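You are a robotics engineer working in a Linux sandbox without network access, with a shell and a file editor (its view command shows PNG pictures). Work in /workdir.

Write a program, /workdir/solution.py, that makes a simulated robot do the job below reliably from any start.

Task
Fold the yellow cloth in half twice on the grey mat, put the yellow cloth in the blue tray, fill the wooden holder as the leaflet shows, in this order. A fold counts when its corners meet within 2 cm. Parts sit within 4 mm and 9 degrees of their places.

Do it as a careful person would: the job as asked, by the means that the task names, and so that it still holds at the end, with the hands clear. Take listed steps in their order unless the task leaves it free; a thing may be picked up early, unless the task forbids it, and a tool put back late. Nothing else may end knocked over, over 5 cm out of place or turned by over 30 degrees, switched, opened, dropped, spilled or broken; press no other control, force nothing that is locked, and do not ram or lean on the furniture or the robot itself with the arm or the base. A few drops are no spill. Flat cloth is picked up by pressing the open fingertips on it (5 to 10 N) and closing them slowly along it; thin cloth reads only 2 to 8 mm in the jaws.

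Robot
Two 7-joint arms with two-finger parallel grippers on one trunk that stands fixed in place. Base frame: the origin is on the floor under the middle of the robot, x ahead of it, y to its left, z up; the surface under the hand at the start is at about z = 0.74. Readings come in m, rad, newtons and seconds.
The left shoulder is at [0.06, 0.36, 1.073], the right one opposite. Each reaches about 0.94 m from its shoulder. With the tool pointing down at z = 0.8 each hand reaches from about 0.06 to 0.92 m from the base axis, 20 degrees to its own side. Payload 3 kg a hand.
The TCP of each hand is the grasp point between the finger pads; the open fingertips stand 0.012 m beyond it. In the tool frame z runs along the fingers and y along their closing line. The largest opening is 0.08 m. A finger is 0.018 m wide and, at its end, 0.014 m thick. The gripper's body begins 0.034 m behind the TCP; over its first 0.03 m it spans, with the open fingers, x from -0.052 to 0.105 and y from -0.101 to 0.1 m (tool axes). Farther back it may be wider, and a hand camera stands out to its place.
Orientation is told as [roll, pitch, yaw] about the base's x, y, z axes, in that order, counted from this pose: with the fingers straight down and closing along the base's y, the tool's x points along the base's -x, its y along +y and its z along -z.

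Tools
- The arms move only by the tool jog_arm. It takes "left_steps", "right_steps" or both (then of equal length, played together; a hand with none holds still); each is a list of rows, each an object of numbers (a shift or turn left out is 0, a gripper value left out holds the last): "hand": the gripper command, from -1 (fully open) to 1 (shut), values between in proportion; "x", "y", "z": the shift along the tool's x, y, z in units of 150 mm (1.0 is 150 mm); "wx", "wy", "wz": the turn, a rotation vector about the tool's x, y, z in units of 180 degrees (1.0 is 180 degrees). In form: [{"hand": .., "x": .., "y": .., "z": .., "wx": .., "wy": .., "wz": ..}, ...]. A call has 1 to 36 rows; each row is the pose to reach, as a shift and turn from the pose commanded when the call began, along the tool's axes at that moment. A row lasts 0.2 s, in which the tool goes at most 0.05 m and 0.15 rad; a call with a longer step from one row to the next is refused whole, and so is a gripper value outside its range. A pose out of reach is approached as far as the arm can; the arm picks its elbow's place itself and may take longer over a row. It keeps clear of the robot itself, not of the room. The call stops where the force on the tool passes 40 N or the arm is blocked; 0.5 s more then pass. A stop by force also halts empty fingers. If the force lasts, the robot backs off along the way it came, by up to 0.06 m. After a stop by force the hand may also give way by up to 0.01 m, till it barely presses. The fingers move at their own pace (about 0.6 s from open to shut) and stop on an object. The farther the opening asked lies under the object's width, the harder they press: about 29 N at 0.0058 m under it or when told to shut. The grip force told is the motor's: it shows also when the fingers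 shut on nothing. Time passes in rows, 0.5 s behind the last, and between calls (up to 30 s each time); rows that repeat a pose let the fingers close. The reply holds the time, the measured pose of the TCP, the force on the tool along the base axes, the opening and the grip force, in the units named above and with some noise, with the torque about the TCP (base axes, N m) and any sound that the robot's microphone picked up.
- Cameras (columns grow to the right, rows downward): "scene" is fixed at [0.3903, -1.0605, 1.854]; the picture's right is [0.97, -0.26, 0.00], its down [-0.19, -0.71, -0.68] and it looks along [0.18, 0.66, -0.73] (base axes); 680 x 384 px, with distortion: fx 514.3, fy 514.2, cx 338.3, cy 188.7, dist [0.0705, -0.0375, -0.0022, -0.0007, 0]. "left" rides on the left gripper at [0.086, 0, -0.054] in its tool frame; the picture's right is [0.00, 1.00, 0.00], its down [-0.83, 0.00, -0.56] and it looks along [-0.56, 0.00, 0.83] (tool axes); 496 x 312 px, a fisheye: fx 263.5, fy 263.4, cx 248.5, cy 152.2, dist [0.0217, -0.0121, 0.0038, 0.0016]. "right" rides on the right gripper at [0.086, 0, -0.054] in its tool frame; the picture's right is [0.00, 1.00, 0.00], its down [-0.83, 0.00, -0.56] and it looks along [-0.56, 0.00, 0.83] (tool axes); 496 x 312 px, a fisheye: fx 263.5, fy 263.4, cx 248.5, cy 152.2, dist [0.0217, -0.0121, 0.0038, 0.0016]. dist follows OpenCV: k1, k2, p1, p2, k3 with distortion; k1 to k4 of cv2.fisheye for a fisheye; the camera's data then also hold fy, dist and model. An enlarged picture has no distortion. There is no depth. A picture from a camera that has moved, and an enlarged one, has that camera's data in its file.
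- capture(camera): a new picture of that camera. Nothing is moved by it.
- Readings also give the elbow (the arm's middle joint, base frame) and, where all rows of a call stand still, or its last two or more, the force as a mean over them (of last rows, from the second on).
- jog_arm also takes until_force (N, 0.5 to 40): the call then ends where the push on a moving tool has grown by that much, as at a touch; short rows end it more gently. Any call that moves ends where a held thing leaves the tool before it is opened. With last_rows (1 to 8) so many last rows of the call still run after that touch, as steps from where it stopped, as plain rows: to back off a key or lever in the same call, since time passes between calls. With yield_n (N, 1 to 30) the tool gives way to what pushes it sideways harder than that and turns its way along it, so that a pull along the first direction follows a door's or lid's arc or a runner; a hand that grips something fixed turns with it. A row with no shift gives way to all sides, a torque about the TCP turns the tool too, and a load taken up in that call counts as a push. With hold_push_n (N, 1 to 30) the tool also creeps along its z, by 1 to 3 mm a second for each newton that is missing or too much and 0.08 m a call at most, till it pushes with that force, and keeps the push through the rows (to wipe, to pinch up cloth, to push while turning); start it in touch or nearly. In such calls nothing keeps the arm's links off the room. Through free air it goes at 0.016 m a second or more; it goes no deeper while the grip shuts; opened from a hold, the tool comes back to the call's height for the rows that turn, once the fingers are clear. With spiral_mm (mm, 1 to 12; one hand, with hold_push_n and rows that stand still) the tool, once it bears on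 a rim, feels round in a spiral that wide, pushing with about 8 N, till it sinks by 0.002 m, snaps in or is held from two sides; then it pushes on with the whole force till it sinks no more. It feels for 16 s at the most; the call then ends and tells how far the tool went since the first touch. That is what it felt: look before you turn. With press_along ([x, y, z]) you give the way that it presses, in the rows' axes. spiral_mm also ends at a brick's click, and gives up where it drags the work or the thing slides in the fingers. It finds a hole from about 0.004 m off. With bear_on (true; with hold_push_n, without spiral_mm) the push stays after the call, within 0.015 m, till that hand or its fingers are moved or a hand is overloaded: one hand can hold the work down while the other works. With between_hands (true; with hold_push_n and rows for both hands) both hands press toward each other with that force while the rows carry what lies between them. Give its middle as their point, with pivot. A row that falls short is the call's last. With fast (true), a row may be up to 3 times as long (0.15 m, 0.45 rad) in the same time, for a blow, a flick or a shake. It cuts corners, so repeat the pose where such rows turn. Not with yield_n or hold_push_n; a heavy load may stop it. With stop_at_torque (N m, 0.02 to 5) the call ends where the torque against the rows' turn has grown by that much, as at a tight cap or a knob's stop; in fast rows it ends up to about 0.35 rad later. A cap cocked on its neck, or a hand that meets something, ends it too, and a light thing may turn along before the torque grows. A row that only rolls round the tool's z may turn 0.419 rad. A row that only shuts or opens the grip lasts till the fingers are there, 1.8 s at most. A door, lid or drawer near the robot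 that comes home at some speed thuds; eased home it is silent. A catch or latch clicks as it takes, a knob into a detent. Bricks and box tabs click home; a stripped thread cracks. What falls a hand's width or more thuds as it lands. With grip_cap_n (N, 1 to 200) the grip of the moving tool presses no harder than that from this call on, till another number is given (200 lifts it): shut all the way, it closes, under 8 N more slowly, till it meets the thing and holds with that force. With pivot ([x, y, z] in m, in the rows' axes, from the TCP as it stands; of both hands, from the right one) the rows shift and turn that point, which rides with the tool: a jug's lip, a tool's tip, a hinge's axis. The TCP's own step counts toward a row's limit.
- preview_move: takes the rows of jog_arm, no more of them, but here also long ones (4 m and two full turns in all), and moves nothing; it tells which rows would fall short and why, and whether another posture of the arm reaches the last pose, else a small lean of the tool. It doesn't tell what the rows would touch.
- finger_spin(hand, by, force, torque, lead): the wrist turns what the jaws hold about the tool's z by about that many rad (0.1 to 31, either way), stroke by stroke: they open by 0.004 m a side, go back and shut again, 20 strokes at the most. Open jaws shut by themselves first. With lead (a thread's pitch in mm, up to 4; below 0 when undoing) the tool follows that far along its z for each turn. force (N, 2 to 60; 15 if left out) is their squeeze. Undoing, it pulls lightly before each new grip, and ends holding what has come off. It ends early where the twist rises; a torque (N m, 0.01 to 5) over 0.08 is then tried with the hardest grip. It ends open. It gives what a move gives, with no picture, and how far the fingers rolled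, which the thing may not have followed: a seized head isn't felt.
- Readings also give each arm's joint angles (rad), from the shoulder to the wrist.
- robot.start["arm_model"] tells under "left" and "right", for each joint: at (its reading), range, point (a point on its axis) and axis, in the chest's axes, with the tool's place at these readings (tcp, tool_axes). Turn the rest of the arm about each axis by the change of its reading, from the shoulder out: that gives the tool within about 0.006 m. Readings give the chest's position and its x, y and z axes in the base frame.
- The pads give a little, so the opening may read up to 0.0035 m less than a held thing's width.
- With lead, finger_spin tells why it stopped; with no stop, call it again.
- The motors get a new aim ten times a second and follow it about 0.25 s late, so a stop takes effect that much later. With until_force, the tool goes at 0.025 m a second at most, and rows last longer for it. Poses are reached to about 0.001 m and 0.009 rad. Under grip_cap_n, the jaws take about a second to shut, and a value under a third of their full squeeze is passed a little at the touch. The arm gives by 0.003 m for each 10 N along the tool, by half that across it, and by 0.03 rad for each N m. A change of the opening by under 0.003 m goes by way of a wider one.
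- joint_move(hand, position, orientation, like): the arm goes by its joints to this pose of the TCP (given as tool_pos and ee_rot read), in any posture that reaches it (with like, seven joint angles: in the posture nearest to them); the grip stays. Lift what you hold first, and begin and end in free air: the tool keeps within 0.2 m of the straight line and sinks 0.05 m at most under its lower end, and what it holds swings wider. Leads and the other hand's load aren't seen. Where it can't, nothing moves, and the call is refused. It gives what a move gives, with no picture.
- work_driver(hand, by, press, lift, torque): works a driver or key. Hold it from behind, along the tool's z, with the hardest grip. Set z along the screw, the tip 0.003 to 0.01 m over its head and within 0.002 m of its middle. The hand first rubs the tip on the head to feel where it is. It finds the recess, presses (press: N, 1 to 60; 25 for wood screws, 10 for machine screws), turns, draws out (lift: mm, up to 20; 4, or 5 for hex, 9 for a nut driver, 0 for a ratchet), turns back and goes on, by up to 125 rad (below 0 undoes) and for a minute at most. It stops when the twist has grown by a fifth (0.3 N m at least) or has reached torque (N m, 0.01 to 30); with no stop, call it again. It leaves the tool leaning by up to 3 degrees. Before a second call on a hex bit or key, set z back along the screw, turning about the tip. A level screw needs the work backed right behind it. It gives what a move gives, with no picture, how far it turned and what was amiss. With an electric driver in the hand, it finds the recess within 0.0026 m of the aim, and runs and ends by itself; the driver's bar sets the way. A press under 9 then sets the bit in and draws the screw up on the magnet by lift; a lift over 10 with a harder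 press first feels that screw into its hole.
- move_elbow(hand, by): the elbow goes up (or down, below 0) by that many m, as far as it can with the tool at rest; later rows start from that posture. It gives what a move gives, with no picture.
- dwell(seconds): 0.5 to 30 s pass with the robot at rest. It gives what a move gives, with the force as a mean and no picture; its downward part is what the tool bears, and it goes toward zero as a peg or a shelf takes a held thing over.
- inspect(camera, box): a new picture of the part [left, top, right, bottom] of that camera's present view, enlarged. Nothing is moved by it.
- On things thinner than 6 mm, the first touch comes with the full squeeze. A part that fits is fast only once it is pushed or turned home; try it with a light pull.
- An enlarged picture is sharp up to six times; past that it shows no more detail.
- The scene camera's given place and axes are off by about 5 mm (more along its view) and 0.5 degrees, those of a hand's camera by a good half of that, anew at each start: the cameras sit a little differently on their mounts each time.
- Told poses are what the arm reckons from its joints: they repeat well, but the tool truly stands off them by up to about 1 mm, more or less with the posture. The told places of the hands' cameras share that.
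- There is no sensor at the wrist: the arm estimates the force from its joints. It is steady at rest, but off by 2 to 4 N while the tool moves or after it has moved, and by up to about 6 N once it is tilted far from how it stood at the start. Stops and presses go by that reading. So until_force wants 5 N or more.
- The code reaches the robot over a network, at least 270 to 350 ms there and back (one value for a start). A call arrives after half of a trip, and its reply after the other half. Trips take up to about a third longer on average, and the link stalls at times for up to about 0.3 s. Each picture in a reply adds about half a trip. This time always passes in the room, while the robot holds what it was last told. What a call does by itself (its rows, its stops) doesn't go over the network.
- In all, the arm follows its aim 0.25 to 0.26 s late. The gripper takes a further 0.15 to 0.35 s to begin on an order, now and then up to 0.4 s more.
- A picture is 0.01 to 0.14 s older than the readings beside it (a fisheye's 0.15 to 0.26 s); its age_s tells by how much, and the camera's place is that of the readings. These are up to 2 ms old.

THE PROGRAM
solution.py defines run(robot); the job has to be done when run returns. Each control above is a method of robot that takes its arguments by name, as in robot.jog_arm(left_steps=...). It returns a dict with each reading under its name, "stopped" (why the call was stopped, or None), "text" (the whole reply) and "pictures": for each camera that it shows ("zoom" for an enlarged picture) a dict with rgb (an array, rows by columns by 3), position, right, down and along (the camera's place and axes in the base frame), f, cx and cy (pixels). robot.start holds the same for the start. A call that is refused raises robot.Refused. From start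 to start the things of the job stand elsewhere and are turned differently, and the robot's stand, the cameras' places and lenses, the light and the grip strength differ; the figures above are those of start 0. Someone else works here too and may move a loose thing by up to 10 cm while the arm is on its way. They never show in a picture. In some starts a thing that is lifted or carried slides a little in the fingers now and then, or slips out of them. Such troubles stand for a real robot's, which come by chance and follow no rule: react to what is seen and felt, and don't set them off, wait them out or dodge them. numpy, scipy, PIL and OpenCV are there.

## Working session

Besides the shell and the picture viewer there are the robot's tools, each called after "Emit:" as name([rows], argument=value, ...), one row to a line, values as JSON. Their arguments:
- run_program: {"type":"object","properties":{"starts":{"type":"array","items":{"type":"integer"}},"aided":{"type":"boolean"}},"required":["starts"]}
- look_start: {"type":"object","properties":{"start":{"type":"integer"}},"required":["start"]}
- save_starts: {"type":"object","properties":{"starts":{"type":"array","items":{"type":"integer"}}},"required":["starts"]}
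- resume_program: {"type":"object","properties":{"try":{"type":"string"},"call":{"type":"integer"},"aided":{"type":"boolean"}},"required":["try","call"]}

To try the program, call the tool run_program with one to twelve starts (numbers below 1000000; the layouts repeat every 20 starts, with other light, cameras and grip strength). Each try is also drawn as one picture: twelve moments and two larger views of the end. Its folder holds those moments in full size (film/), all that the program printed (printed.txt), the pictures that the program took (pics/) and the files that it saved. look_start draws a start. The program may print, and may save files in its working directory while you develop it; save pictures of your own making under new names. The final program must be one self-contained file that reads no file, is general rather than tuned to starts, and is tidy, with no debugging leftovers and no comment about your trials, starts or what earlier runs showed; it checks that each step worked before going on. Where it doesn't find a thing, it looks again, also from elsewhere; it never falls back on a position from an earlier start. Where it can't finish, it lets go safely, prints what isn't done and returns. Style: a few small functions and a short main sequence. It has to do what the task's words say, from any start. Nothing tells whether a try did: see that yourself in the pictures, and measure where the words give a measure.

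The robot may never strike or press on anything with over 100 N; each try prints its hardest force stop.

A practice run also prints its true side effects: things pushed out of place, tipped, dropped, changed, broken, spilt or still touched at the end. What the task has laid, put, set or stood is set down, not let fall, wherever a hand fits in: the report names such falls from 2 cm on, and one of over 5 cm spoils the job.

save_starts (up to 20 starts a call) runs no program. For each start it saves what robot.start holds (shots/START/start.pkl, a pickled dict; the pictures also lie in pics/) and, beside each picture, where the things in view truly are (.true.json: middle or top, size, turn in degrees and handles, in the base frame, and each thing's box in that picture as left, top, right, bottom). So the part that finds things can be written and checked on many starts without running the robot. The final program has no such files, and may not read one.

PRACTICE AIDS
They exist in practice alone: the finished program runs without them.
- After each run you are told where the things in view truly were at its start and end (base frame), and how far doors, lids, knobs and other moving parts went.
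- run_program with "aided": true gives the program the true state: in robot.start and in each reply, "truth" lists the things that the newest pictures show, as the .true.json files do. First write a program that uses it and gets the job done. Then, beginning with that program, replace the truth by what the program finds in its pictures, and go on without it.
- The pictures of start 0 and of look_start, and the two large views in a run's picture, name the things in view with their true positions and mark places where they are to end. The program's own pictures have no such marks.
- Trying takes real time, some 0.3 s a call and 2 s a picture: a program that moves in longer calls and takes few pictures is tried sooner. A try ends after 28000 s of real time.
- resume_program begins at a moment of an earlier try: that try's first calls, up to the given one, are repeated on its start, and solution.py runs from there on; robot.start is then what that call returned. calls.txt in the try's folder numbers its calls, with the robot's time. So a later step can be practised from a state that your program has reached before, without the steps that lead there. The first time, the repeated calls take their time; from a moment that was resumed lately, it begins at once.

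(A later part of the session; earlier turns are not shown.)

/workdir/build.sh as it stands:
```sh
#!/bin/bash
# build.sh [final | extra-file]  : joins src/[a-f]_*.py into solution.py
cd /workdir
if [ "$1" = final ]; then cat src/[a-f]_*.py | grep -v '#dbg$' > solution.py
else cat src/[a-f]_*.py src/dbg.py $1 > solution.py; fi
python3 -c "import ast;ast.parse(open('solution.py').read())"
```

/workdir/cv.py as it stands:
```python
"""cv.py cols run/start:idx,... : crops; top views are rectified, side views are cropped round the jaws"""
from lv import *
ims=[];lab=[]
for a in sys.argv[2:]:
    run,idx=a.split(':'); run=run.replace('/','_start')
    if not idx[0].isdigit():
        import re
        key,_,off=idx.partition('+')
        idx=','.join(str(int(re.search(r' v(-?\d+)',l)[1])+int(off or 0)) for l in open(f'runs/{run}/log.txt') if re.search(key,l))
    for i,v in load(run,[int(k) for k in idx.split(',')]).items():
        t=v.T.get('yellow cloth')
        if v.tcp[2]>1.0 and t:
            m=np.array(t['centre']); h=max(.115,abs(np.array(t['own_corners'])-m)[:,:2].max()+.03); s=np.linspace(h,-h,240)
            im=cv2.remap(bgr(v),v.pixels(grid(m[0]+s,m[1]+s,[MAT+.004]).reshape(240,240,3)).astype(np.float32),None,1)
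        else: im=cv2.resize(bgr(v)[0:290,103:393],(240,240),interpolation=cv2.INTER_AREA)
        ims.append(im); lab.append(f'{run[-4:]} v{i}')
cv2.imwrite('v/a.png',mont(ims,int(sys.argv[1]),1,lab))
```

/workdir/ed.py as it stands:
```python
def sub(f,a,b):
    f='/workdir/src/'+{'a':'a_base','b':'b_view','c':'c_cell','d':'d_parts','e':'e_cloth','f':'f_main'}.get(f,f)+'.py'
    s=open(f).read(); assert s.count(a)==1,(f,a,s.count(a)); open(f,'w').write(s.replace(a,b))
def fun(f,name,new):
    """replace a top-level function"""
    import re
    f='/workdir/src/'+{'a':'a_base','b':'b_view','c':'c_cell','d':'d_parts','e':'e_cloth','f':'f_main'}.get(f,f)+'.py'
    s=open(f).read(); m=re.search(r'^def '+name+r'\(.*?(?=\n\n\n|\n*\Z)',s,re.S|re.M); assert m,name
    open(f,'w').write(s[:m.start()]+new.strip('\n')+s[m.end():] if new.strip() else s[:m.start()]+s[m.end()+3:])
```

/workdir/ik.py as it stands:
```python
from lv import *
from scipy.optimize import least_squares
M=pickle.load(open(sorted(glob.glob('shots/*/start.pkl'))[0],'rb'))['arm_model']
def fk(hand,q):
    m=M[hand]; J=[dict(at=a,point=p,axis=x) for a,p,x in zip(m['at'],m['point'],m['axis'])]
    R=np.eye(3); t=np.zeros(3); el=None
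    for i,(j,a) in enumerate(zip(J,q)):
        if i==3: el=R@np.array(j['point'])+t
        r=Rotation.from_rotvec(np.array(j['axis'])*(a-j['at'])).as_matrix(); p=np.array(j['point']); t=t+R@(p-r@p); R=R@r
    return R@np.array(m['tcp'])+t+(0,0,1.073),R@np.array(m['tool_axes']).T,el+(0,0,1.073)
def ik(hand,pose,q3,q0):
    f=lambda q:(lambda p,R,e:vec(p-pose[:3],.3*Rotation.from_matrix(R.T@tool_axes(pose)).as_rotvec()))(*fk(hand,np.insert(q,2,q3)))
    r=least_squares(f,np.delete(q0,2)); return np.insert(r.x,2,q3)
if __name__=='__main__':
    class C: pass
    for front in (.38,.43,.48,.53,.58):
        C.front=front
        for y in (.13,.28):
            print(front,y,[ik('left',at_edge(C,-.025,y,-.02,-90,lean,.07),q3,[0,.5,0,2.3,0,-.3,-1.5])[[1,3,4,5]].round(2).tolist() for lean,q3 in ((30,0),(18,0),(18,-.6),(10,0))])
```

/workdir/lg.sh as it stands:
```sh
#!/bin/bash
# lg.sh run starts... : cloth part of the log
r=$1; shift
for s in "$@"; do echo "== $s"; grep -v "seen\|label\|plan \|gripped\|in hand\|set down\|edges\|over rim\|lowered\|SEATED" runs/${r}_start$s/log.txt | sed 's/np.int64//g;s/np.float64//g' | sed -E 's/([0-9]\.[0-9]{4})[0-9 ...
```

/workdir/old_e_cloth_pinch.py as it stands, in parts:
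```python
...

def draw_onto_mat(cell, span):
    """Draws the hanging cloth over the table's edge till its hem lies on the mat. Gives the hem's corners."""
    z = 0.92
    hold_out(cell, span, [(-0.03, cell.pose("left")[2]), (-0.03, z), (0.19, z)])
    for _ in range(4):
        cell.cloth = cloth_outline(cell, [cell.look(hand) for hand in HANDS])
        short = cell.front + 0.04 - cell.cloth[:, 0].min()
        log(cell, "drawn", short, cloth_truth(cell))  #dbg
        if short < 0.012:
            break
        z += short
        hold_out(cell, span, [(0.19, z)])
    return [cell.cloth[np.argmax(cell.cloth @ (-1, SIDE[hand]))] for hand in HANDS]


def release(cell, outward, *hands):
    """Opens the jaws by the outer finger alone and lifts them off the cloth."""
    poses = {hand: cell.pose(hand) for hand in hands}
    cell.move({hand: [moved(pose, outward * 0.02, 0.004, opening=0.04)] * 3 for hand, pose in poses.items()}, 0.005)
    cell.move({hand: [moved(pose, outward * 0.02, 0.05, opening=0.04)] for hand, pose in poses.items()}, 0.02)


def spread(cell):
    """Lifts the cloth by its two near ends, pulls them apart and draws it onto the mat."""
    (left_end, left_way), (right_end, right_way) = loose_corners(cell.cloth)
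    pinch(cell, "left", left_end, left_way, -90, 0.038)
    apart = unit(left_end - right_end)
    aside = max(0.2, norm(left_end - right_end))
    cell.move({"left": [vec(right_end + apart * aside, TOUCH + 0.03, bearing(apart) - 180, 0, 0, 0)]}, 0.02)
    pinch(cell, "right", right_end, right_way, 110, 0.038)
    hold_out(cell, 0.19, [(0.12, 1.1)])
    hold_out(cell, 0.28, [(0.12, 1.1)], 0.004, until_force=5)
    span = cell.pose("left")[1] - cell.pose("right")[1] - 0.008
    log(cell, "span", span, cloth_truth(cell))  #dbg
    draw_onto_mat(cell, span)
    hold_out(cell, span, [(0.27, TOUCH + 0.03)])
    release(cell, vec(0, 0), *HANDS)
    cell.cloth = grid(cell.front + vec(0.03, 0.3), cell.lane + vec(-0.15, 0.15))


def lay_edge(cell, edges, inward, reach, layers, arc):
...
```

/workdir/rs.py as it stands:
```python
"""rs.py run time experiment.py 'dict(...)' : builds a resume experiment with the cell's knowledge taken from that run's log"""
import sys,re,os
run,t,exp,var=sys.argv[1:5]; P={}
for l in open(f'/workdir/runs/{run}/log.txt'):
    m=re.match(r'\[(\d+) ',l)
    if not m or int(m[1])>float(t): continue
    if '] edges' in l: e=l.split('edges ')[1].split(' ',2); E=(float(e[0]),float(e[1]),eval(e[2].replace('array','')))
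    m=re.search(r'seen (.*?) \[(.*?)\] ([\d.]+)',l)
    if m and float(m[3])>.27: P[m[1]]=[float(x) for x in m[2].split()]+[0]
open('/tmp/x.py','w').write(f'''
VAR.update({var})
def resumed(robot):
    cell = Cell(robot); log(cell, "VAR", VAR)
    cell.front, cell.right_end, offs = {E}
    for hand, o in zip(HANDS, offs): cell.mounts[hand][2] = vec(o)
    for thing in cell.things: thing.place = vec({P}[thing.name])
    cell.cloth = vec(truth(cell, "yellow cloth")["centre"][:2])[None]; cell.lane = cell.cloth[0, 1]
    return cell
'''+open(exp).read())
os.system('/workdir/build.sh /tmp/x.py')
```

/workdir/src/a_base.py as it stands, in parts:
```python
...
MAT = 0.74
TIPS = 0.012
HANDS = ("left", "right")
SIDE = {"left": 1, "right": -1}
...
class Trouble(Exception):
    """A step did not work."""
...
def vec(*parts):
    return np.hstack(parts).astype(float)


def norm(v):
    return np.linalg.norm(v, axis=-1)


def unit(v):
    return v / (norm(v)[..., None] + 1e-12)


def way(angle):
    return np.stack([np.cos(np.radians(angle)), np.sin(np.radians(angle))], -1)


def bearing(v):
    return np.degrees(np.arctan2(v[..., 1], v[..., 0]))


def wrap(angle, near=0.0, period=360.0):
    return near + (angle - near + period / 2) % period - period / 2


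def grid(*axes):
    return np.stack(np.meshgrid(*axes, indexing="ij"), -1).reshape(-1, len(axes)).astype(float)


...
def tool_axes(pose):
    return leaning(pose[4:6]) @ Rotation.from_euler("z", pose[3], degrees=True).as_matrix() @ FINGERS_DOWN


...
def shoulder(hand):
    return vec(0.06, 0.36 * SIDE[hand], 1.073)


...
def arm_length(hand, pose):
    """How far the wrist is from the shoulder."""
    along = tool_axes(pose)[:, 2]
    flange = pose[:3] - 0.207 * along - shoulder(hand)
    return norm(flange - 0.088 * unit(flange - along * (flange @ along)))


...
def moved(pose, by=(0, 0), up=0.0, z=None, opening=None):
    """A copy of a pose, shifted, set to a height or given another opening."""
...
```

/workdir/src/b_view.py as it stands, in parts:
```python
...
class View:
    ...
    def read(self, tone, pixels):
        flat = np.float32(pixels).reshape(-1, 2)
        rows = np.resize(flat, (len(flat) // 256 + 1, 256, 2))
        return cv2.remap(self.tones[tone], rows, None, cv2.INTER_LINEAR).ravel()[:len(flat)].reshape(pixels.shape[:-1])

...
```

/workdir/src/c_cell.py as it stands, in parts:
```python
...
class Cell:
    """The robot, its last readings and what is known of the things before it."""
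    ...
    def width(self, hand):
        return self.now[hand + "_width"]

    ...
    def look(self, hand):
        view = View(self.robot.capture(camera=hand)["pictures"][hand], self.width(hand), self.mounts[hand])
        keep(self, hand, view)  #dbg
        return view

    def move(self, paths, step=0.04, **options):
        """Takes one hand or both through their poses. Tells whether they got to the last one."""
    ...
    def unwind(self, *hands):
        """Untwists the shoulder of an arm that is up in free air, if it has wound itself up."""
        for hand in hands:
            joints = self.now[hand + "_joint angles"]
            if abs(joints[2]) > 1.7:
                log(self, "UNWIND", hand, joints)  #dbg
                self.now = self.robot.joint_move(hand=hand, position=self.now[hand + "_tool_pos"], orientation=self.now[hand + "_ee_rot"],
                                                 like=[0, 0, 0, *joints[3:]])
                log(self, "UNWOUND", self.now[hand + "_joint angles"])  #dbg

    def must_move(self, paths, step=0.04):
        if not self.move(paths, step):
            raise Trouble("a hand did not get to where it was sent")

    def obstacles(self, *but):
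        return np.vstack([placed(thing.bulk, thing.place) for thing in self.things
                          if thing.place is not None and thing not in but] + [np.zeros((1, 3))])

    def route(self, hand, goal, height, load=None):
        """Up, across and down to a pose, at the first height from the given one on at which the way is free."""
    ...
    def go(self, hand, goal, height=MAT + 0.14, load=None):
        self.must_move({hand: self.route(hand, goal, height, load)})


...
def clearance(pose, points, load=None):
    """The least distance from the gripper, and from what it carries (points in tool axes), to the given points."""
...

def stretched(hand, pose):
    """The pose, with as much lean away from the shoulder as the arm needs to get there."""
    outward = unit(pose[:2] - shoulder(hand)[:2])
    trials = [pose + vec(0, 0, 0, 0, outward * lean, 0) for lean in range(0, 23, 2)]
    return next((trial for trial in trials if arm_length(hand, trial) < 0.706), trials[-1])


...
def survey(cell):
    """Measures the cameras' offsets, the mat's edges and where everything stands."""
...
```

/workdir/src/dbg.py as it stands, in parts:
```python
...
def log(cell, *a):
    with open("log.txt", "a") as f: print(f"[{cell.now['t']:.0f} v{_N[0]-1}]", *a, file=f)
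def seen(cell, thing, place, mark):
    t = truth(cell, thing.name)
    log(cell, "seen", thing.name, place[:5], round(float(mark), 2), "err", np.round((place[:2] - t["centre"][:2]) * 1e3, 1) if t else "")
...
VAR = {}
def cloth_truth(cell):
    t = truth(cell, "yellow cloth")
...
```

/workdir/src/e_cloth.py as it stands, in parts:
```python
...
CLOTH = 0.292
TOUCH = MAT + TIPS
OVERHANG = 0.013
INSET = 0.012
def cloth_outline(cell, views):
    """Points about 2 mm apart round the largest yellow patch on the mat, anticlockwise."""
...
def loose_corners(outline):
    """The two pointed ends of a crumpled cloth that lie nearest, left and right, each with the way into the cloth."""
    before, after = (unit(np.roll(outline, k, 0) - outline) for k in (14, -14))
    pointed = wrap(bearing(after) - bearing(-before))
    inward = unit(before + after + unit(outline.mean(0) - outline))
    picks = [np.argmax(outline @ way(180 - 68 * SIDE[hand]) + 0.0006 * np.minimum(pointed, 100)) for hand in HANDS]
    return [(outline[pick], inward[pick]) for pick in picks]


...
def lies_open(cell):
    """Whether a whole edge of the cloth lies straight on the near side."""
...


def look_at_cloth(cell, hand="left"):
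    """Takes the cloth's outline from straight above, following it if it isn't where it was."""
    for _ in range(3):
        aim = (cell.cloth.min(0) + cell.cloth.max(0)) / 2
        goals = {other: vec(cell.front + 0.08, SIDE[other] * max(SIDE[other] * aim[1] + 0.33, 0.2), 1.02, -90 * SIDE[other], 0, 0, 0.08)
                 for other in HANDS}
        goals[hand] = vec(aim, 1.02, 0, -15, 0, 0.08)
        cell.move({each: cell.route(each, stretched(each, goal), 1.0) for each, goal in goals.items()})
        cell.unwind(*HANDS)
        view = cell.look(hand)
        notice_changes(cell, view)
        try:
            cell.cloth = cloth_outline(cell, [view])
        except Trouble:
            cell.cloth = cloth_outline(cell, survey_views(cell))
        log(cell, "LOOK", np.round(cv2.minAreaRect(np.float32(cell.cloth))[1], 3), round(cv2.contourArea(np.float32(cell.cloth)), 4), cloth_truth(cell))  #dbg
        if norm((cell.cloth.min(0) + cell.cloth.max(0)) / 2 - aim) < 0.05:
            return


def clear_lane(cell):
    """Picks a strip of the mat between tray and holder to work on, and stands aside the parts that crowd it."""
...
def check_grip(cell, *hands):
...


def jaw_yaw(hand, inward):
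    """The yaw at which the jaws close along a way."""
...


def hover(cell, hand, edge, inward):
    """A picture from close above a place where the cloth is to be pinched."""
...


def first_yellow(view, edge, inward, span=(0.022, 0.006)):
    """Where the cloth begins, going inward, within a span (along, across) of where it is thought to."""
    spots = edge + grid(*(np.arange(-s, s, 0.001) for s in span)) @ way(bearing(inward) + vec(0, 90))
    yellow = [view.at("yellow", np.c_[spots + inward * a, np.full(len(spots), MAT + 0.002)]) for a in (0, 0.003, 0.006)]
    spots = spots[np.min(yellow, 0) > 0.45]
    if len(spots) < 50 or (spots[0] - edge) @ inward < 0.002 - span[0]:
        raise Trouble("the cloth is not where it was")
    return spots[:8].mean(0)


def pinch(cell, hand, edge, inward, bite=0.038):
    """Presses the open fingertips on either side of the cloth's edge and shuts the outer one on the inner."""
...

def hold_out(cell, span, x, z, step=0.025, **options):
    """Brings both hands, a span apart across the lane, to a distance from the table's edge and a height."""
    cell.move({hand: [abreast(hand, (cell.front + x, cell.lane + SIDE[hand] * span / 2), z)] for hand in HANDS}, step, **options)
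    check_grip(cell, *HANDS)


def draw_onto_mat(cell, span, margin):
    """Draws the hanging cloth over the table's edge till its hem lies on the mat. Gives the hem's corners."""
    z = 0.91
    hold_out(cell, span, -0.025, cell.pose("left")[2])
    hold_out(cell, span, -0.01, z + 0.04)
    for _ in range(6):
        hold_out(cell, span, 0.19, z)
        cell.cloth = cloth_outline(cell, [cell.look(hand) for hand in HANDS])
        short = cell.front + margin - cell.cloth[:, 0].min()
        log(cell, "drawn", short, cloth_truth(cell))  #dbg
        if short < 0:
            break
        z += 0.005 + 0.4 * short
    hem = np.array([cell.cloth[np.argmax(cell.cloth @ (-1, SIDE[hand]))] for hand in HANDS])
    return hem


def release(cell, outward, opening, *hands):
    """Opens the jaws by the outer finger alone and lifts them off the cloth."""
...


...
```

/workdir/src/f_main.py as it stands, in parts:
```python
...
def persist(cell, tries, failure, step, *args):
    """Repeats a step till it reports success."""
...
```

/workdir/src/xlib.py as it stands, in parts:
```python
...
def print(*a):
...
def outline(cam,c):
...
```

```bash
cd /workdir; cp src/e_cloth.py old_e_cloth_v3.py; cat > /tmp/e.py <<'E'
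import re
from ed import *
s=open('src/e_cloth.py').read()
s=s[:s.index('def draw_onto_mat')]+'''def draw_onto_mat(cell, span):
    """Draws the hanging cloth over the table's edge till its hem lies on the mat."""
    z = 0.915
    hold_out(cell, span, -0.025, cell.pose("left")[2])
    hold_out(cell, span, -0.01, z + 0.04)
    for _ in range(6):
        hold_out(cell, span, 0.19, z)
        cell.cloth = cloth_outline(cell, [cell.look(hand) for hand in HANDS])
        short = cell.front + 0.012 - cell.cloth[:, 0].min()
        log(cell, "drawn", short, cloth_truth(cell))  #dbg
        if short < 0:
            break
        z += 0.007 + 0.6 * short


def take_end(cell, hand, end, inward, inset):
    """Looks at an end of the cloth from close by and pinches it. Gives the place where it lay."""
    end = first_yellow(hover(cell, hand, end, inward), end, inward)
    pinch(cell, hand, end + inset * inward, inward)
    return end


def spread(cell, inset):
    """Lifts the cloth by its two near ends, pulls them apart and lays it out on the mat."""
    ends, ways = loose_corners(cell.cloth)
    first, second = sorted(HANDS, key=lambda hand: -abs(ways[hand] @ (ends["left"] - ends["right"])))
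    toward = bearing(ends[first] - ends[second])
    turn = wrap(bearing(ways[second]) - toward)
    inward, aside = way(toward + np.sign(turn) * (np.clip(abs(turn), 55, 125) - vec(0, 90)))
    end = take_end(cell, first, ends[first], ways[first], inset)
    end += aside * max(0, 0.14 + inset - (end - ends[second]) @ aside)
    cell.move({first: [vec(end, TOUCH + 0.035, jaw_yaw(first, inward), -18 * aside, 0)]}, 0.012)
    take_end(cell, second, ends[second], inward, inset)
    hold_out(cell, 0.16, 0.12, 1.1)
    hold_out(cell, 0.278, 0.12, 1.1, 0.004, until_force=9)
    span = cell.pose("left")[1] - cell.pose("right")[1] - 0.008
    log(cell, "span", span, cloth_truth(cell))  #dbg
    draw_onto_mat(cell, span)
    reach, points = min(cell.cloth[:, 0].min() + 0.275, cell.front + 0.305, 0.84), cell.obstacles()
    while reach > cell.front + 0.22 and min(clearance(moved(pose, opening=0.04), points) for (pose,) in
                                            abreast(cell, span, reach - cell.front, TOUCH + 0.015).values()) < 0.006:
        reach -= 0.01
    hold_out(cell, span, reach - cell.front, TOUCH + 0.018)
    release(cell, *HANDS)
    cell.cloth, cell.folds = grid([cell.front, reach], [cell.lane]), 0


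def hem_corners(outline):
    """The two near corners, left and right, as they would lie if their tips lay flat."""
    tips = np.array([outline[np.argmax(outline @ (-1, SIDE[hand]))] for hand in HANDS])
    corners = []
    for hand, tip in zip(HANDS, tips):
        ways = way(bearing(tips[0] - tips[1]) - vec(90, 90 + 90 * SIDE[hand]))
        offsets = (outline - tip) @ ways.T
        sides = [offsets[(abs(offsets[:, 1 - k] - 0.032) < 0.012) & (abs(offsets[:, k]) < 0.019), k] for k in (0, 1)]
        if min(map(len, sides)) < 4:
            raise Trouble("a corner of the cloth does not lie flat")
        corners.append(tip + [np.median(side) for side in sides] @ ways)
    return np.array(corners)


def pressing(hem, depth):
    """Poses that press on the cloth at a depth from its hem: one open hand if the hem is short, else both, shut."""
    facing = bearing(hem[0] - hem[1]) - 90
    ahead, left = way(facing + vec(0, 90))
    if norm(hem[0] - hem[1]) < 0.21:
        return {"left": vec(hem.mean(0) + depth * ahead, TOUCH, facing, 0, 0, 0.07)}
    return {hand: vec(corner + depth * ahead - 0.02 * left * SIDE[hand], TOUCH, facing - 90 * SIDE[hand], -2 * left * SIDE[hand], 0)
            for hand, corner in zip(HANDS, hem)}


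def slide(cell, hem, goal):
    """Presses on the flat cloth and slides it till its hem is at a goal. Gives the hem as it is then seen."""
    depth = 0.11 if (goal - hem)[:, 0].mean() > 0.015 else 0.04
    starts, ends = pressing(hem, depth), pressing(goal, depth)
    cell.must_move({hand: cell.route(hand, moved(pose, up=0.04), MAT) + [moved(pose, up=0.018)] for hand, pose in starts.items()})
    cell.move({hand: [moved(pose, up=-0.006)] for hand, pose in starts.items()}, 0.003, until_force=5)
    cell.move({hand: [cell.pose(hand)] * 3 + [moved(pose, z=cell.pose(hand)[2])] * 2 for hand, pose in ends.items()},
              0.004, hold_push_n=5)
    cell.must_move({hand: [moved(pose, up=0.06)] * 2 for hand, pose in ends.items()}, 0.02)
    cell.cloth = cloth_outline(cell, [cell.look(hand) for hand in ends])
    log(cell, "slid", np.round((hem_corners(cell.cloth) - goal).ravel() * 1e3), cloth_truth(cell))  #dbg
    return hem_corners(cell.cloth)


def jut_out(cell, width, y, tilt):
    """Slides the cloth till its hem, centred on y and tilted about its left end, juts over the table's edge."""
    hem = hem_corners(cell.cloth)
    if hem[:, 0].min() < cell.front - 0.003:
        hem = slide(cell, hem, hem + (0.04, 0))
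    for _ in range(4):
        if abs(norm(hem[0] - hem[1]) - width) > 0.025:
            break
        side = way(tilt - 90) * norm(hem[0] - hem[1])
        goal = vec(cell.front - OVERHANG, y - side[1] / 2) + np.outer((0, 1), side)
        hem = slide(cell, hem, goal)
        if abs(hem - goal)[:, 0].max() < 0.005:
            return hem
    raise Trouble("the cloth's hem does not lie straight at the table's edge")


def pad_pose(hold, ahead, z, lean, opening):
    """The pose with the tip of the near pad ahead of a hold (x, y, yaw, facing) and z above the mat."""
    x, y, yaw, facing = hold
    pose = vec((x, y) + ahead * way(facing), MAT + z, yaw, lean * way(facing), opening)
    pose[:3] += tool_axes(pose) @ (0, np.sign(facing - yaw) * opening / 2, -TIPS)
    return pose


def pad_paths(holds, *steps):
    """Paths of the hands through steps (ahead, z, lean, opening) from their holds."""
    return {hand: [stretched(hand, pad_pose(hold, *step)) for step in steps] for hand, hold in holds.items()}


def feel_edge(cell):
    """Finds the table's edge exactly, by a light touch."""
    start, end = (pad_pose((cell.front, 0, -90, 0), x, -0.008, 18, 0.08) for x in (-0.012, 0.02))
    cell.go("left", start)
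    if not cell.move({"left": [end]}, 0.002, until_force=5):
        cell.front += 0.02 + cell.pose("left")[0] - end[0]
    log(cell, "edge felt", cell.front)  #dbg
    cell.move({"left": [start]})


def scoop(cell, holds, lean):
    """Takes the hem where it juts over the table's edge: the near finger rises under it and the far one shuts on that."""
    starts = pad_paths(holds, (-0.025, 0.04, lean, 0.08), (-0.025, -0.018, lean, 0.08))
    cell.must_move({hand: cell.route(hand, above, MAT) + [above, start] for hand, (above, start) in starts.items()}, 0.025)
    log(cell, "joints", [cell.now[hand + "_joint angles"][4:6] for hand in holds], cloth_truth(cell))  #dbg
    cell.must_move(pad_paths(holds, (-0.013, -0.018, lean, 0.08), (-0.0025, -0.002, lean, 0.08), (-0.002, 0.003, lean, 0.07),
                             (0.009, 0.02, lean, 0.02), *[(0.009, 0.02, lean, 0)] * 3), 0.0025)
    cell.look(next(iter(holds))); log(cell, "SCOOP", [cell.width(hand) for hand in holds], cloth_truth(cell))  #dbg
    check_grip(cell, *holds)


def lay_hem(cell, holds, height):
    """Lays the held hem down at a height, lets go of it, and strokes and presses it flat with the far finger."""
    x = OVERHANG + VAR["more"]
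    cell.must_move(pad_paths(holds, (x, height + 0.007, 18, 0)), 0.008)
    cell.look(next(iter(holds))); log(cell, "laid", np.round(list(holds.values()), 3)[:, :2].ravel(), cloth_truth(cell))  #dbg
    check_grip(cell, *holds)
    cell.must_move(pad_paths(holds, *[(x - 0.022, height + 0.001, 14, 0.024)] * 4), 0.004)
    cell.look(next(iter(holds))); log(cell, "opened", cloth_truth(cell))  #dbg
    cell.must_move(pad_paths(holds, (-0.019, height + 0.005, 0, 0.024)), 0.004)
    cell.move(pad_paths(holds, (-0.019, height - 0.009, 0, 0.024)), 0.002, until_force=5)
    cell.must_move(pad_paths(holds, (-0.019, 0.06, 0, 0.024)), 0.015)


def corner_holds(hem, span):
    """Holds for both hands, a span apart on a hem."""
    left = unit(hem[0] - hem[1])
    return {hand: vec(hem.mean(0) + left * SIDE[hand] * span / 2, bearing(left) - vec(90 + 90 * SIDE[hand], 90)) for hand in HANDS}


def fold_once(cell):
    """Takes the near edge in both hands, draws the cloth onto the mat anew and lays that edge on the other."""
    hem = jut_out(cell, CLOTH, cell.lane, 0)
    span = min(CLOTH, norm(hem[0] - hem[1])) - 2 * INSET
    hem[:, 0] = cell.front
    scoop(cell, corner_holds(hem, span), 18)
    hold_out(cell, span, 0.15, 1.08)
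    draw_onto_mat(cell, span)
    hem = hem_corners(cell.cloth)
    cell.cloth, cell.folds = np.vstack([hem, hem + (CLOTH / 2, 0)]), 1
    holds = corner_holds(hem, span)
    cell.must_move(pad_paths(holds, (0.16, 0.12, 0, 0), (0.12, 0.1, 8, 0), (0.06, 0.055, 15, 0)), 0.015)
    lay_hem(cell, holds, 0.004)


def fold_again(cell):
    """Takes both layers by the near left corner and turns them like a page onto the near right corner."""
    hem = jut_out(cell, CLOTH, cell.lane, 6)
    start, end = corner_holds(hem, norm(hem[0] - hem[1]) - 2 * INSET).values()
    start, end = vec(cell.front, start[1], 86, -4), vec(end[:2], -74, 16)
    cell.go("left", standby(cell, "left", start[1]))
    scoop(cell, {"right": start}, 30)
    cell.cloth, cell.folds = np.array([hem[1], hem.mean(0) + (CLOTH / 2, 0)]), 2
    shares = np.linspace(0, 1, 9)[1:-1]
    cell.must_move({"right": [pad_pose(vec((start + end + (start - end) * across)[:2] / 2, (start + (end - start) * share)[2:]),
                                       0.01 + 0.008 * share + 0.02 * up, 0.015 + 0.1 * up, 30 - 10 * share + 15 * up, 0)
                              for share, (across, up) in zip(shares, way(180 * shares))]}, 0.015)
    lay_hem(cell, {"right": end}, 0.008)


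def stow(cell):
    """Takes all four layers at the near edge and lays the packet in the tray, its fold first."""
    hem = jut_out(cell, CLOTH / 2, cell.lane - CLOTH / 4, 0)
    holds = {"left": vec(cell.front, hem[:, 1].mean() - VAR["off"], -90, 0)}
    scoop(cell, holds, 25)
    cell.must_move(pad_paths(holds, (0.035, 0.08, 25, 0), (0.085, 0.125, 20, 0), (0.1, 0.19, 15, 0)), 0.015)
    cell.look("left"); log(cell, "lifted", cloth_truth(cell))  #dbg
    facing = wrap(cell.tray.place[3], -35 * VAR["flip"], 90)
    yaw = facing + (90 if VAR["flip"] else -90)
    holds = {"left": vec(cell.tray.place[:2] - 0.064 * way(facing) + VAR["off"] * way(yaw), yaw, facing)}
    cell.must_move(pad_paths(holds, (0.125, 0.19, 15, 0)), 0.015)
    cell.must_move(pad_paths(holds, (0.125, 0.135, 15, 0), (0.085, 0.11, 20, 0), (0.04, 0.06, 20, 0)), 0.012)
    cell.cloth, cell.folds = cell.tray.place[None, :2], 3
    lay_hem(cell, holds, 0.012)


def pat_corners(cell):
    """Presses the loose corners of the packet in the tray down."""
    yaw = wrap(cell.tray.place[3], -35 * VAR["flip"], 90)
    diagonal = way(yaw + (-45 if VAR["flip"] else 45))
    corner = cell.cloth[np.argmin(cell.cloth @ diagonal)]
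    poses = [stretched("left", vec(corner + a * diagonal, TOUCH + h, yaw, 0, 0, 0))
             for a, h in ((0.05, 0.04), (0.05, 0.02), (0.018, 0.02), (0.018, 0))]
    cell.go("left", poses[0])
    cell.must_move({"left": poses[1:3]}, 0.008)
    cell.move({"left": poses[3:]}, 0.002, until_force=5)
    log(cell, "pat", cell.pose("left")[2])  #dbg
    cell.must_move({"left": [moved(poses[3], up=0.06)]}, 0.01)


'''
open('src/e_cloth.py','w').write(s)
sub('e','''    picks = [np.argmax(outline @ way(180 - 68 * SIDE[hand]) + 0.0006 * np.minimum(pointed, 100)) for hand in HANDS]
    return [(outline[pick], inward[pick]) for pick in picks]''','''    picks = [np.argmax(outline @ way(180 - 68 * SIDE[hand]) + 0.0006 * np.minimum(pointed, 100)) for hand in HANDS]
    return dict(zip(HANDS, outline[picks])), dict(zip(HANDS, inward[picks]))''')
sub('e','that lie nearest, left and right, each with the way into the cloth.','that lie nearest, by hand, and the ways from them into the cloth.')
sub('e','''def look_at_cloth(cell, hand="left"):''','''def standby(cell, hand, y):
    """A pose for a hand to wait in while the other works at y."""
    return vec(max(cell.front + 0.08, 0.55), SIDE[hand] * max(SIDE[hand] * y + 0.3, 0.2), 1.02, -90 * SIDE[hand], 0, 0, 0.08)


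def look_at_cloth(cell, hand="left"):''')
sub('e','''        goals = {other: vec(cell.front + 0.08, SIDE[other] * max(SIDE[other] * aim[1] + 0.33, 0.2), 1.02, -90 * SIDE[other], 0, 0, 0.08)
                 for other in HANDS}
''','''        goals = {other: standby(cell, other, aim[1]) for other in HANDS}
''')
sub('e','def first_yellow(view, edge, inward, span=(0.022, 0.006)):','def first_yellow(view, edge, inward, span=(0.04, 0.04)):')
fun('e','abreast','''def release(cell, *hands):
    """Opens the jaws and lifts them off the cloth."""
    poses = {hand: moved(cell.pose(hand), up=0.003, opening=0.04) for hand in hands}
    cell.move({hand: [pose] * 3 + [moved(pose, up=0.035)] for hand, pose in poses.items()}, 0.006)


def abreast(cell, span, x, z):
    """Paths that bring both shut hands, a span apart across the lane, to a distance from the table's edge and a height."""
    lean = np.interp(span, (0.15, 0.22), (10, 4))
    return {hand: [stretched(hand, vec(cell.front + x, cell.lane + SIDE[hand] * span / 2, z, -90 * SIDE[hand], 0, -lean * SIDE[hand], 0))]
            for hand in HANDS}''')
fun('e','hold_out','''def hold_out(cell, span, x, z, step=0.025, **options):
    cell.move(abreast(cell, span, x, z), step, **options)
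    check_grip(cell, *HANDS)''')
fun('c','stretched','''def stretched(hand, pose):
    """The pose, with as much lean away from the shoulder, or toward it, as the arm needs to get there."""
    outward = unit(pose[:2] - shoulder(hand)[:2]) * np.sign(arm_length(hand, pose) - 0.5)
    trials = [pose + vec(0, 0, 0, 0, outward * lean, 0) for lean in range(0, 23, 2)]
    least = 0.33 if pose[2] > 0.9 else 0
    return next((trial for trial in trials if least < arm_length(hand, trial) < 0.706), trials[-1])''')
sub('c','if abs(joints[2]) > 1.7:','if abs(joints[2]) > 1.7 or abs(joints[4]) > 1.8:')
sub('c','like=[0, 0, 0, *joints[3:]])','like=[0, 0, 0, joints[3], 0, abs(joints[5]), joints[4] + joints[6]])')
sub('c','Untwists the shoulder of an arm','Untwists an arm')
E
python3 /tmp/e.py 2>&1 || PYTHONPATH=. python3 /tmp/e.py
cat > x1.py <<'E'

def cloth_run(cell):
    try:
        for k in range(6):
            look_at_cloth(cell)
            if cell.folds == 2:
                stow(cell); look_at_cloth(cell); pat_corners(cell); look_at_cloth(cell); break
            elif cell.folds == 1: fold_again(cell)
            elif lies_open(cell): fold_once(cell)
            elif k < 2: spread(cell, 0)
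            else: break
    except (Trouble, cell.robot.Refused) as t:
        print("Not done:", t); log(cell, "TROUBLE", t); cell.look("left"); cell.look("right")

def run(robot):
    if "resumed" in globals():
        cell = resumed(robot); cell.front = VAR["front"]; cell.lane = VAR["lane"]; cell.folds = VAR.get("folds", 0)
        return cloth_run(cell)
    rng = np.random.default_rng(int(robot.start["left_tool_pos"][0] * 1e4))
    VAR.update(more=.005, off=.02, flip=int(rng.choice([0, 1])))
    cell = Cell(robot); log(cell, "VAR", VAR)
    survey(cell)
    look_at_cloth(cell)
    persist(cell, 3, "lane", lambda c: clear_lane(c) or True)
    look_at_cloth(cell)
    feel_edge(cell)
    cloth_run(cell)
E
grep -n "10[0-3]\.. s" runs/031_start2127/calls.txt
python3 rs.py 031_start2127 102 x1.py 'dict(front=.5295,lane=.14,more=.005,off=.02,flip=1)'; python3 - <<'E'
from ik import *
for x in (.35,.4,.45):
  p=vec(x,.24,1.08,-90,0,-4,0); print(arm_length('left',p), stretched('left',p), ik('left',p,0,[0,-.3,0,2.5,0,1,-1.5]).round(2))
E
```

```text
47:47 102.4 s jog_arm
48:48 102.7 s capture
0.3054785630251264 [  0.35     0.24     1.08   -90.      -7.3921  -0.9412   0.    ] [ 0.36 -0.79  0.    2.75  0.07  1.16 -1.24]
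0.34146485668278254 [  0.4    0.24   1.08 -90.     0.    -4.     0.  ] [ 0.31 -0.61  0.    2.63  0.07  1.1  -1.29]
0.380449107411484 [  0.45   0.24   1.08 -90.     0.    -4.     0.  ] [ 0.27 -0.44  0.    2.51  0.08  1.06 -1.34]
```

```bash
cd /workdir; python3 - <<'E'
from ed import *
fun('e','take_end','''def take_end(cell, hand, end, diagonal, inward, inset):
    """Looks at an end of the cloth from close by and pinches it, the jaws closing inward. Gives the place where it lay."""
    cell.go(hand, stretched(hand, vec(end + inward * 0.012, TOUCH + 0.07, jaw_yaw(hand, inward), 0, 0, 0.08)))
    end = first_yellow(cell.look(hand), end, diagonal)
    pinch(cell, hand, end + (inset + 0.02) * diagonal - 0.02 * inward, inward)
    return end''')
fun('e','hover','')
sub('e','ends[first], ways[first], inset)','ends[first], ways[first], ways[first], inset)')
sub('e','ends[second], inward, inset)','ends[second], ways[second], inward, inset)')
sub('e','x, -0.008, 18, 0.08) for','x, -0.006, 25, 0.04) for')
sub('e','''def first_yellow(view, edge, inward, span=(0.04, 0.04)):
    """Where the cloth begins, going inward, within a span (along, across) of where it is thought to."""
    spots = edge + grid(*(np.arange(-s, s, 0.001) for s in span)) @''','''def first_yellow(view, edge, inward):
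    """Where the cloth begins, going inward, near where it is thought to."""
    spots = edge + grid(*[np.arange(-0.04, 0.04, 0.001)] * 2) @''')
sub('e','< 0.002 - span[0]:','< -0.038:')
E
python3 rs.py 031_start2127 102 x1.py 'dict(front=.5295,lane=.14,more=.005,off=.02,flip=1)'
```

```text
(no output)
```

Emit:
resume_program(try="031_start2127", call=48, aided=true)

```text
start 2127: the program ran to its end; ended at 288 s after 82 calls; force stops 0; side effects: none; picture: runs/034_start2127/film.png
truly, at the start (base frame, m): yellow cloth middle [0.714, 0.106, 0.758], its own corners [[0.72, 0.129, 0.743], [0.766, 0.077, 0.741], [0.625, 0.044, 0.741], [0.611, 0.206, 0.742]], 29% lying open; grey mat top [0.88, 0.045, 0.74], turned -90.0 degrees; cloth tray top [0.828, 0.415, 0.744], turned -122.0 degrees; finger cot jar middle [0.589, -0.444, 0.769], turned 74.0 degrees; cleaner bottle middle [0.813, -0.14, 0.79], turned 68.0 degrees; oil bottle middle [0.731, -0.444, 0.787], turned 56.0 degrees; dusting brush middle [0.674, -0.264, 0.787], turned -123.0 degrees; deburring stone middle [0.719, -0.153, 0.777], turned -35.0 degrees; wooden holder middle [0.805, -0.285, 0.754], turned -90.0 degrees
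truly, at the end (base frame, m): yellow cloth middle [0.83, 0.42, 0.755], its own corners [[0.803, 0.512, 0.749], [0.816, 0.507, 0.748], [0.818, 0.51, 0.758], [0.801, 0.509, 0.748]], 23% lying open; grey mat top [0.88, 0.045, 0.74], turned -90.0 degrees; cloth tray top [0.834, 0.416, 0.744], turned -121.0 degrees; finger cot jar middle [0.589, -0.444, 0.769], turned 74.0 degrees; cleaner bottle middle [0.813, -0.14, 0.79], turned 68.0 degrees; oil bottle middle [0.731, -0.444, 0.787], turned 56.0 degrees; dusting brush middle [0.674, -0.264, 0.787], turned -123.0 degrees; deburring stone middle [0.719, -0.153, 0.777], turned -35.0 degrees; blue tray middle [0.834, 0.416, 0.754], turned -121.0 degrees; wooden holder middle [0.805, -0.285, 0.754], turned -90.0 degrees
```

```bash
cd /workdir; W=170 ./lg.sh 034 2127
```

```text
== 2127
[104 v-1] VAR {'front': 0.5295, 'lane': 0.14, 'more': 0.005, 'off': 0.02, 'flip': 1}
[107 v0] LOOK [0.272 0.303] 0.0778 | 573,281,1 593,-7,12 837,0,4 815,278,11 top 17 open 0.9 d 242 244 386
[121 v2] slid [2. 1. 4. 6.] | 518,288,1 521,3,12 767,-6,5 764,276,13 top 19 open 0.9 d 246 247 385
[125 v2] joints [[-0.01, -0.257], [-0.742, 0.183]] | 518,288,1 521,3,12 767,-6,5 764,276,13 top 19 open 0.9 d 246 247 385
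[132 v3] SCOOP [0.0018, 0.0022] | 534,277,38 534,7,32 763,-6,5 759,276,13 top 38 open 0.88 d 226 231 366
[143 v5] drawn 0.0194 | 720,273,179 720,4,175 528,-7,-24 514,278,-12 top 179 open 0.71 d 269 277 396
[146 v7] drawn -0.0060 | 720,275,198 719,4,194 549,-6,2 557,278,10 top 198 open 0.61 d 249 257 383
[153 v8] laid [0.55  0.274 0.55  0.009] | 564,275,29 564,4,23 548,-6,1 550,281,9 top 29 open 0.5 d 25 29 287
[156 v9] opened | 550,283,14 549,1,11 547,-6,1 551,281,8 top 15 open 0.5 d 6 12 289
[166 v10] LOOK [0.303 0.149] 0.0435 | 549,284,9 549,1,10 547,-7,1 550,283,7 top 11 open 0.5 d 2 12 291
[178 v12] slid [-2. -1.  3.  0.] | 516,284,8 548,1,10 547,-6,1 516,283,2 top 10 open 0.52 d 6 11 292
[188 v12] joints [[-0.644, 0.679]] | 516,284,8 548,1,10 547,-6,1 516,283,2 top 10 open 0.52 d 6 11 292
[195 v13] SCOOP [0.0032] | 529,279,37 548,1,10 547,-6,1 531,278,32 top 37 open 0.51 d 5 11 288
[203 v14] laid [0.548 0.005] | 559,7,33 548,-1,8 547,-7,2 564,2,28 top 33 open 0.26 d 9 9 36
[206 v15] opened | 543,2,22 547,-2,7 547,-8,2 549,0,18 top 22 open 0.27 d 7 8 23
[220 v16] LOOK [0.157 0.153] 0.0225 | 537,-2,5 547,-3,4 547,-8,1 544,-1,15 top 22 open 0.27 d 6 10 16
[230 v16] LAG [[0.002, -0.0, 0.003, 0.287, 0.228, -0.288]] [] {'left': array([0.5565, 0.067 , 0.812 , 0.    , 0.    , 0.    , 0.07  ])} [[0.466, 0.508, 0.065, 2.115, -0.0
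[231 v17] slid [ 1.  3.  5. -0.] | 519,-1,5 529,-2,4 529,-7,1 524,2,16 top 19 open 0.27 d 6 10 18
[237 v17] joints [[-1.199, -0.005]] | 519,-1,5 529,-2,4 529,-7,1 524,2,16 top 19 open 0.27 d 6 10 18
[244 v18] SCOOP [0.0043] | 536,1,37 539,0,24 533,-4,20 546,7,40 top 40 open 0.25 d 8 12 26
[248 v19] lifted | 634,1,206 634,0,194 619,-2,189 647,9,206 top 206 open 0.09 d 12 15 35
[262 v20] laid [0.787 0.465] | 818,500,32 825,499,21 832,499,30 803,498,19 top 38 open 0.21 d 11 13 31
[264 v21] opened | 805,509,23 817,505,17 820,508,26 798,503,6 top 38 open 0.23 d 10 14 30
[274 v22] LOOK [0.156 0.151] 0.0202 | 803,512,9 816,507,9 818,510,20 801,509,8 top 38 open 0.23 d 4 12 21
[282 v22] pat 0.7617
[288 v23] LOOK [0.156 0.151] 0.0183 | 803,512,9 816,507,8 818,510,18 801,509,8 top 38 open 0.23 d 4 11 20
```

```bash
cd /workdir; python3 cv.py 6 034/2127:3,8,9,10,14,15,16,18,20,21,22,23; ./build.sh x1.py
```

```text
(no output)
```

View /workdir/v/a.png

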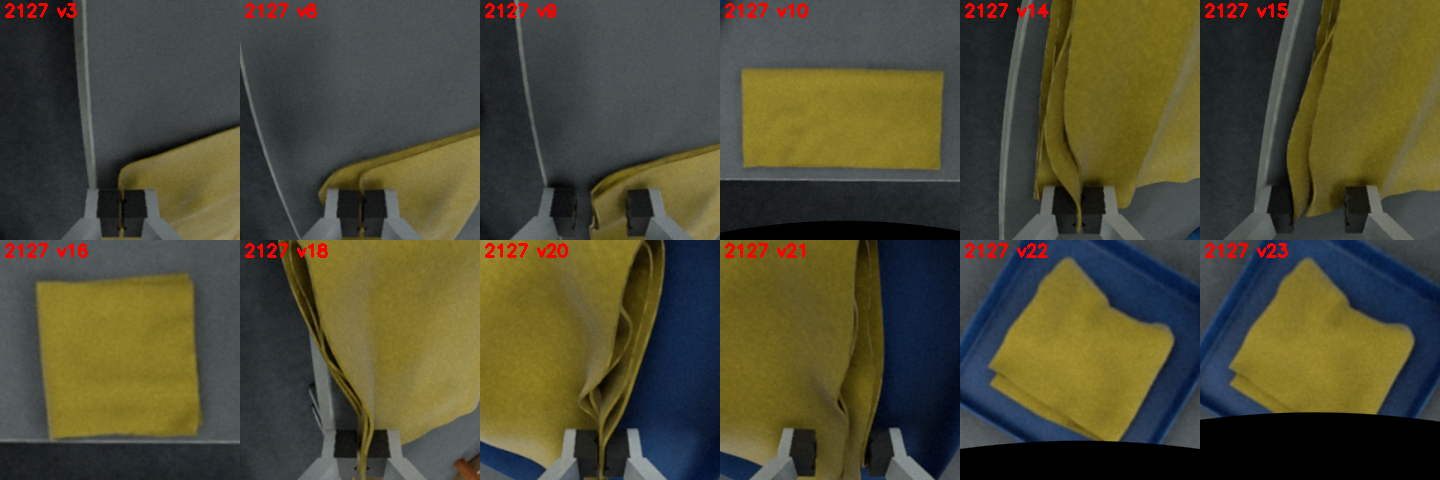

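```bash
cd /workdir; python3 - <<'E'
from ed import *
sub('e','facing = wrap(cell.tray.place[3], -35 * VAR["flip"], 90)','facing = wrap(cell.tray.place[3], 45 - 100 * VAR["flip"], 90)')
sub('e','yaw = wrap(cell.tray.place[3], -35 * VAR["flip"], 90)','yaw = wrap(cell.tray.place[3], 45 - 100 * VAR["flip"], 90)')
sub('e','0.064 * way(facing)','0.066 * way(facing)')
sub('e','(0.125, 0.19, 15, 0)), 0.015)','(0.145, 0.19, 18, 0)), 0.015)')
sub('e','(0.125, 0.135, 15, 0), (0.085, 0.11, 20, 0), (0.04, 0.06, 20, 0)','(0.145, 0.135, 20, 0), (0.095, 0.115, 22, 0), (0.042, 0.06, 22, 0)')
E
./build.sh x1.py
```

```text
(no output)
```

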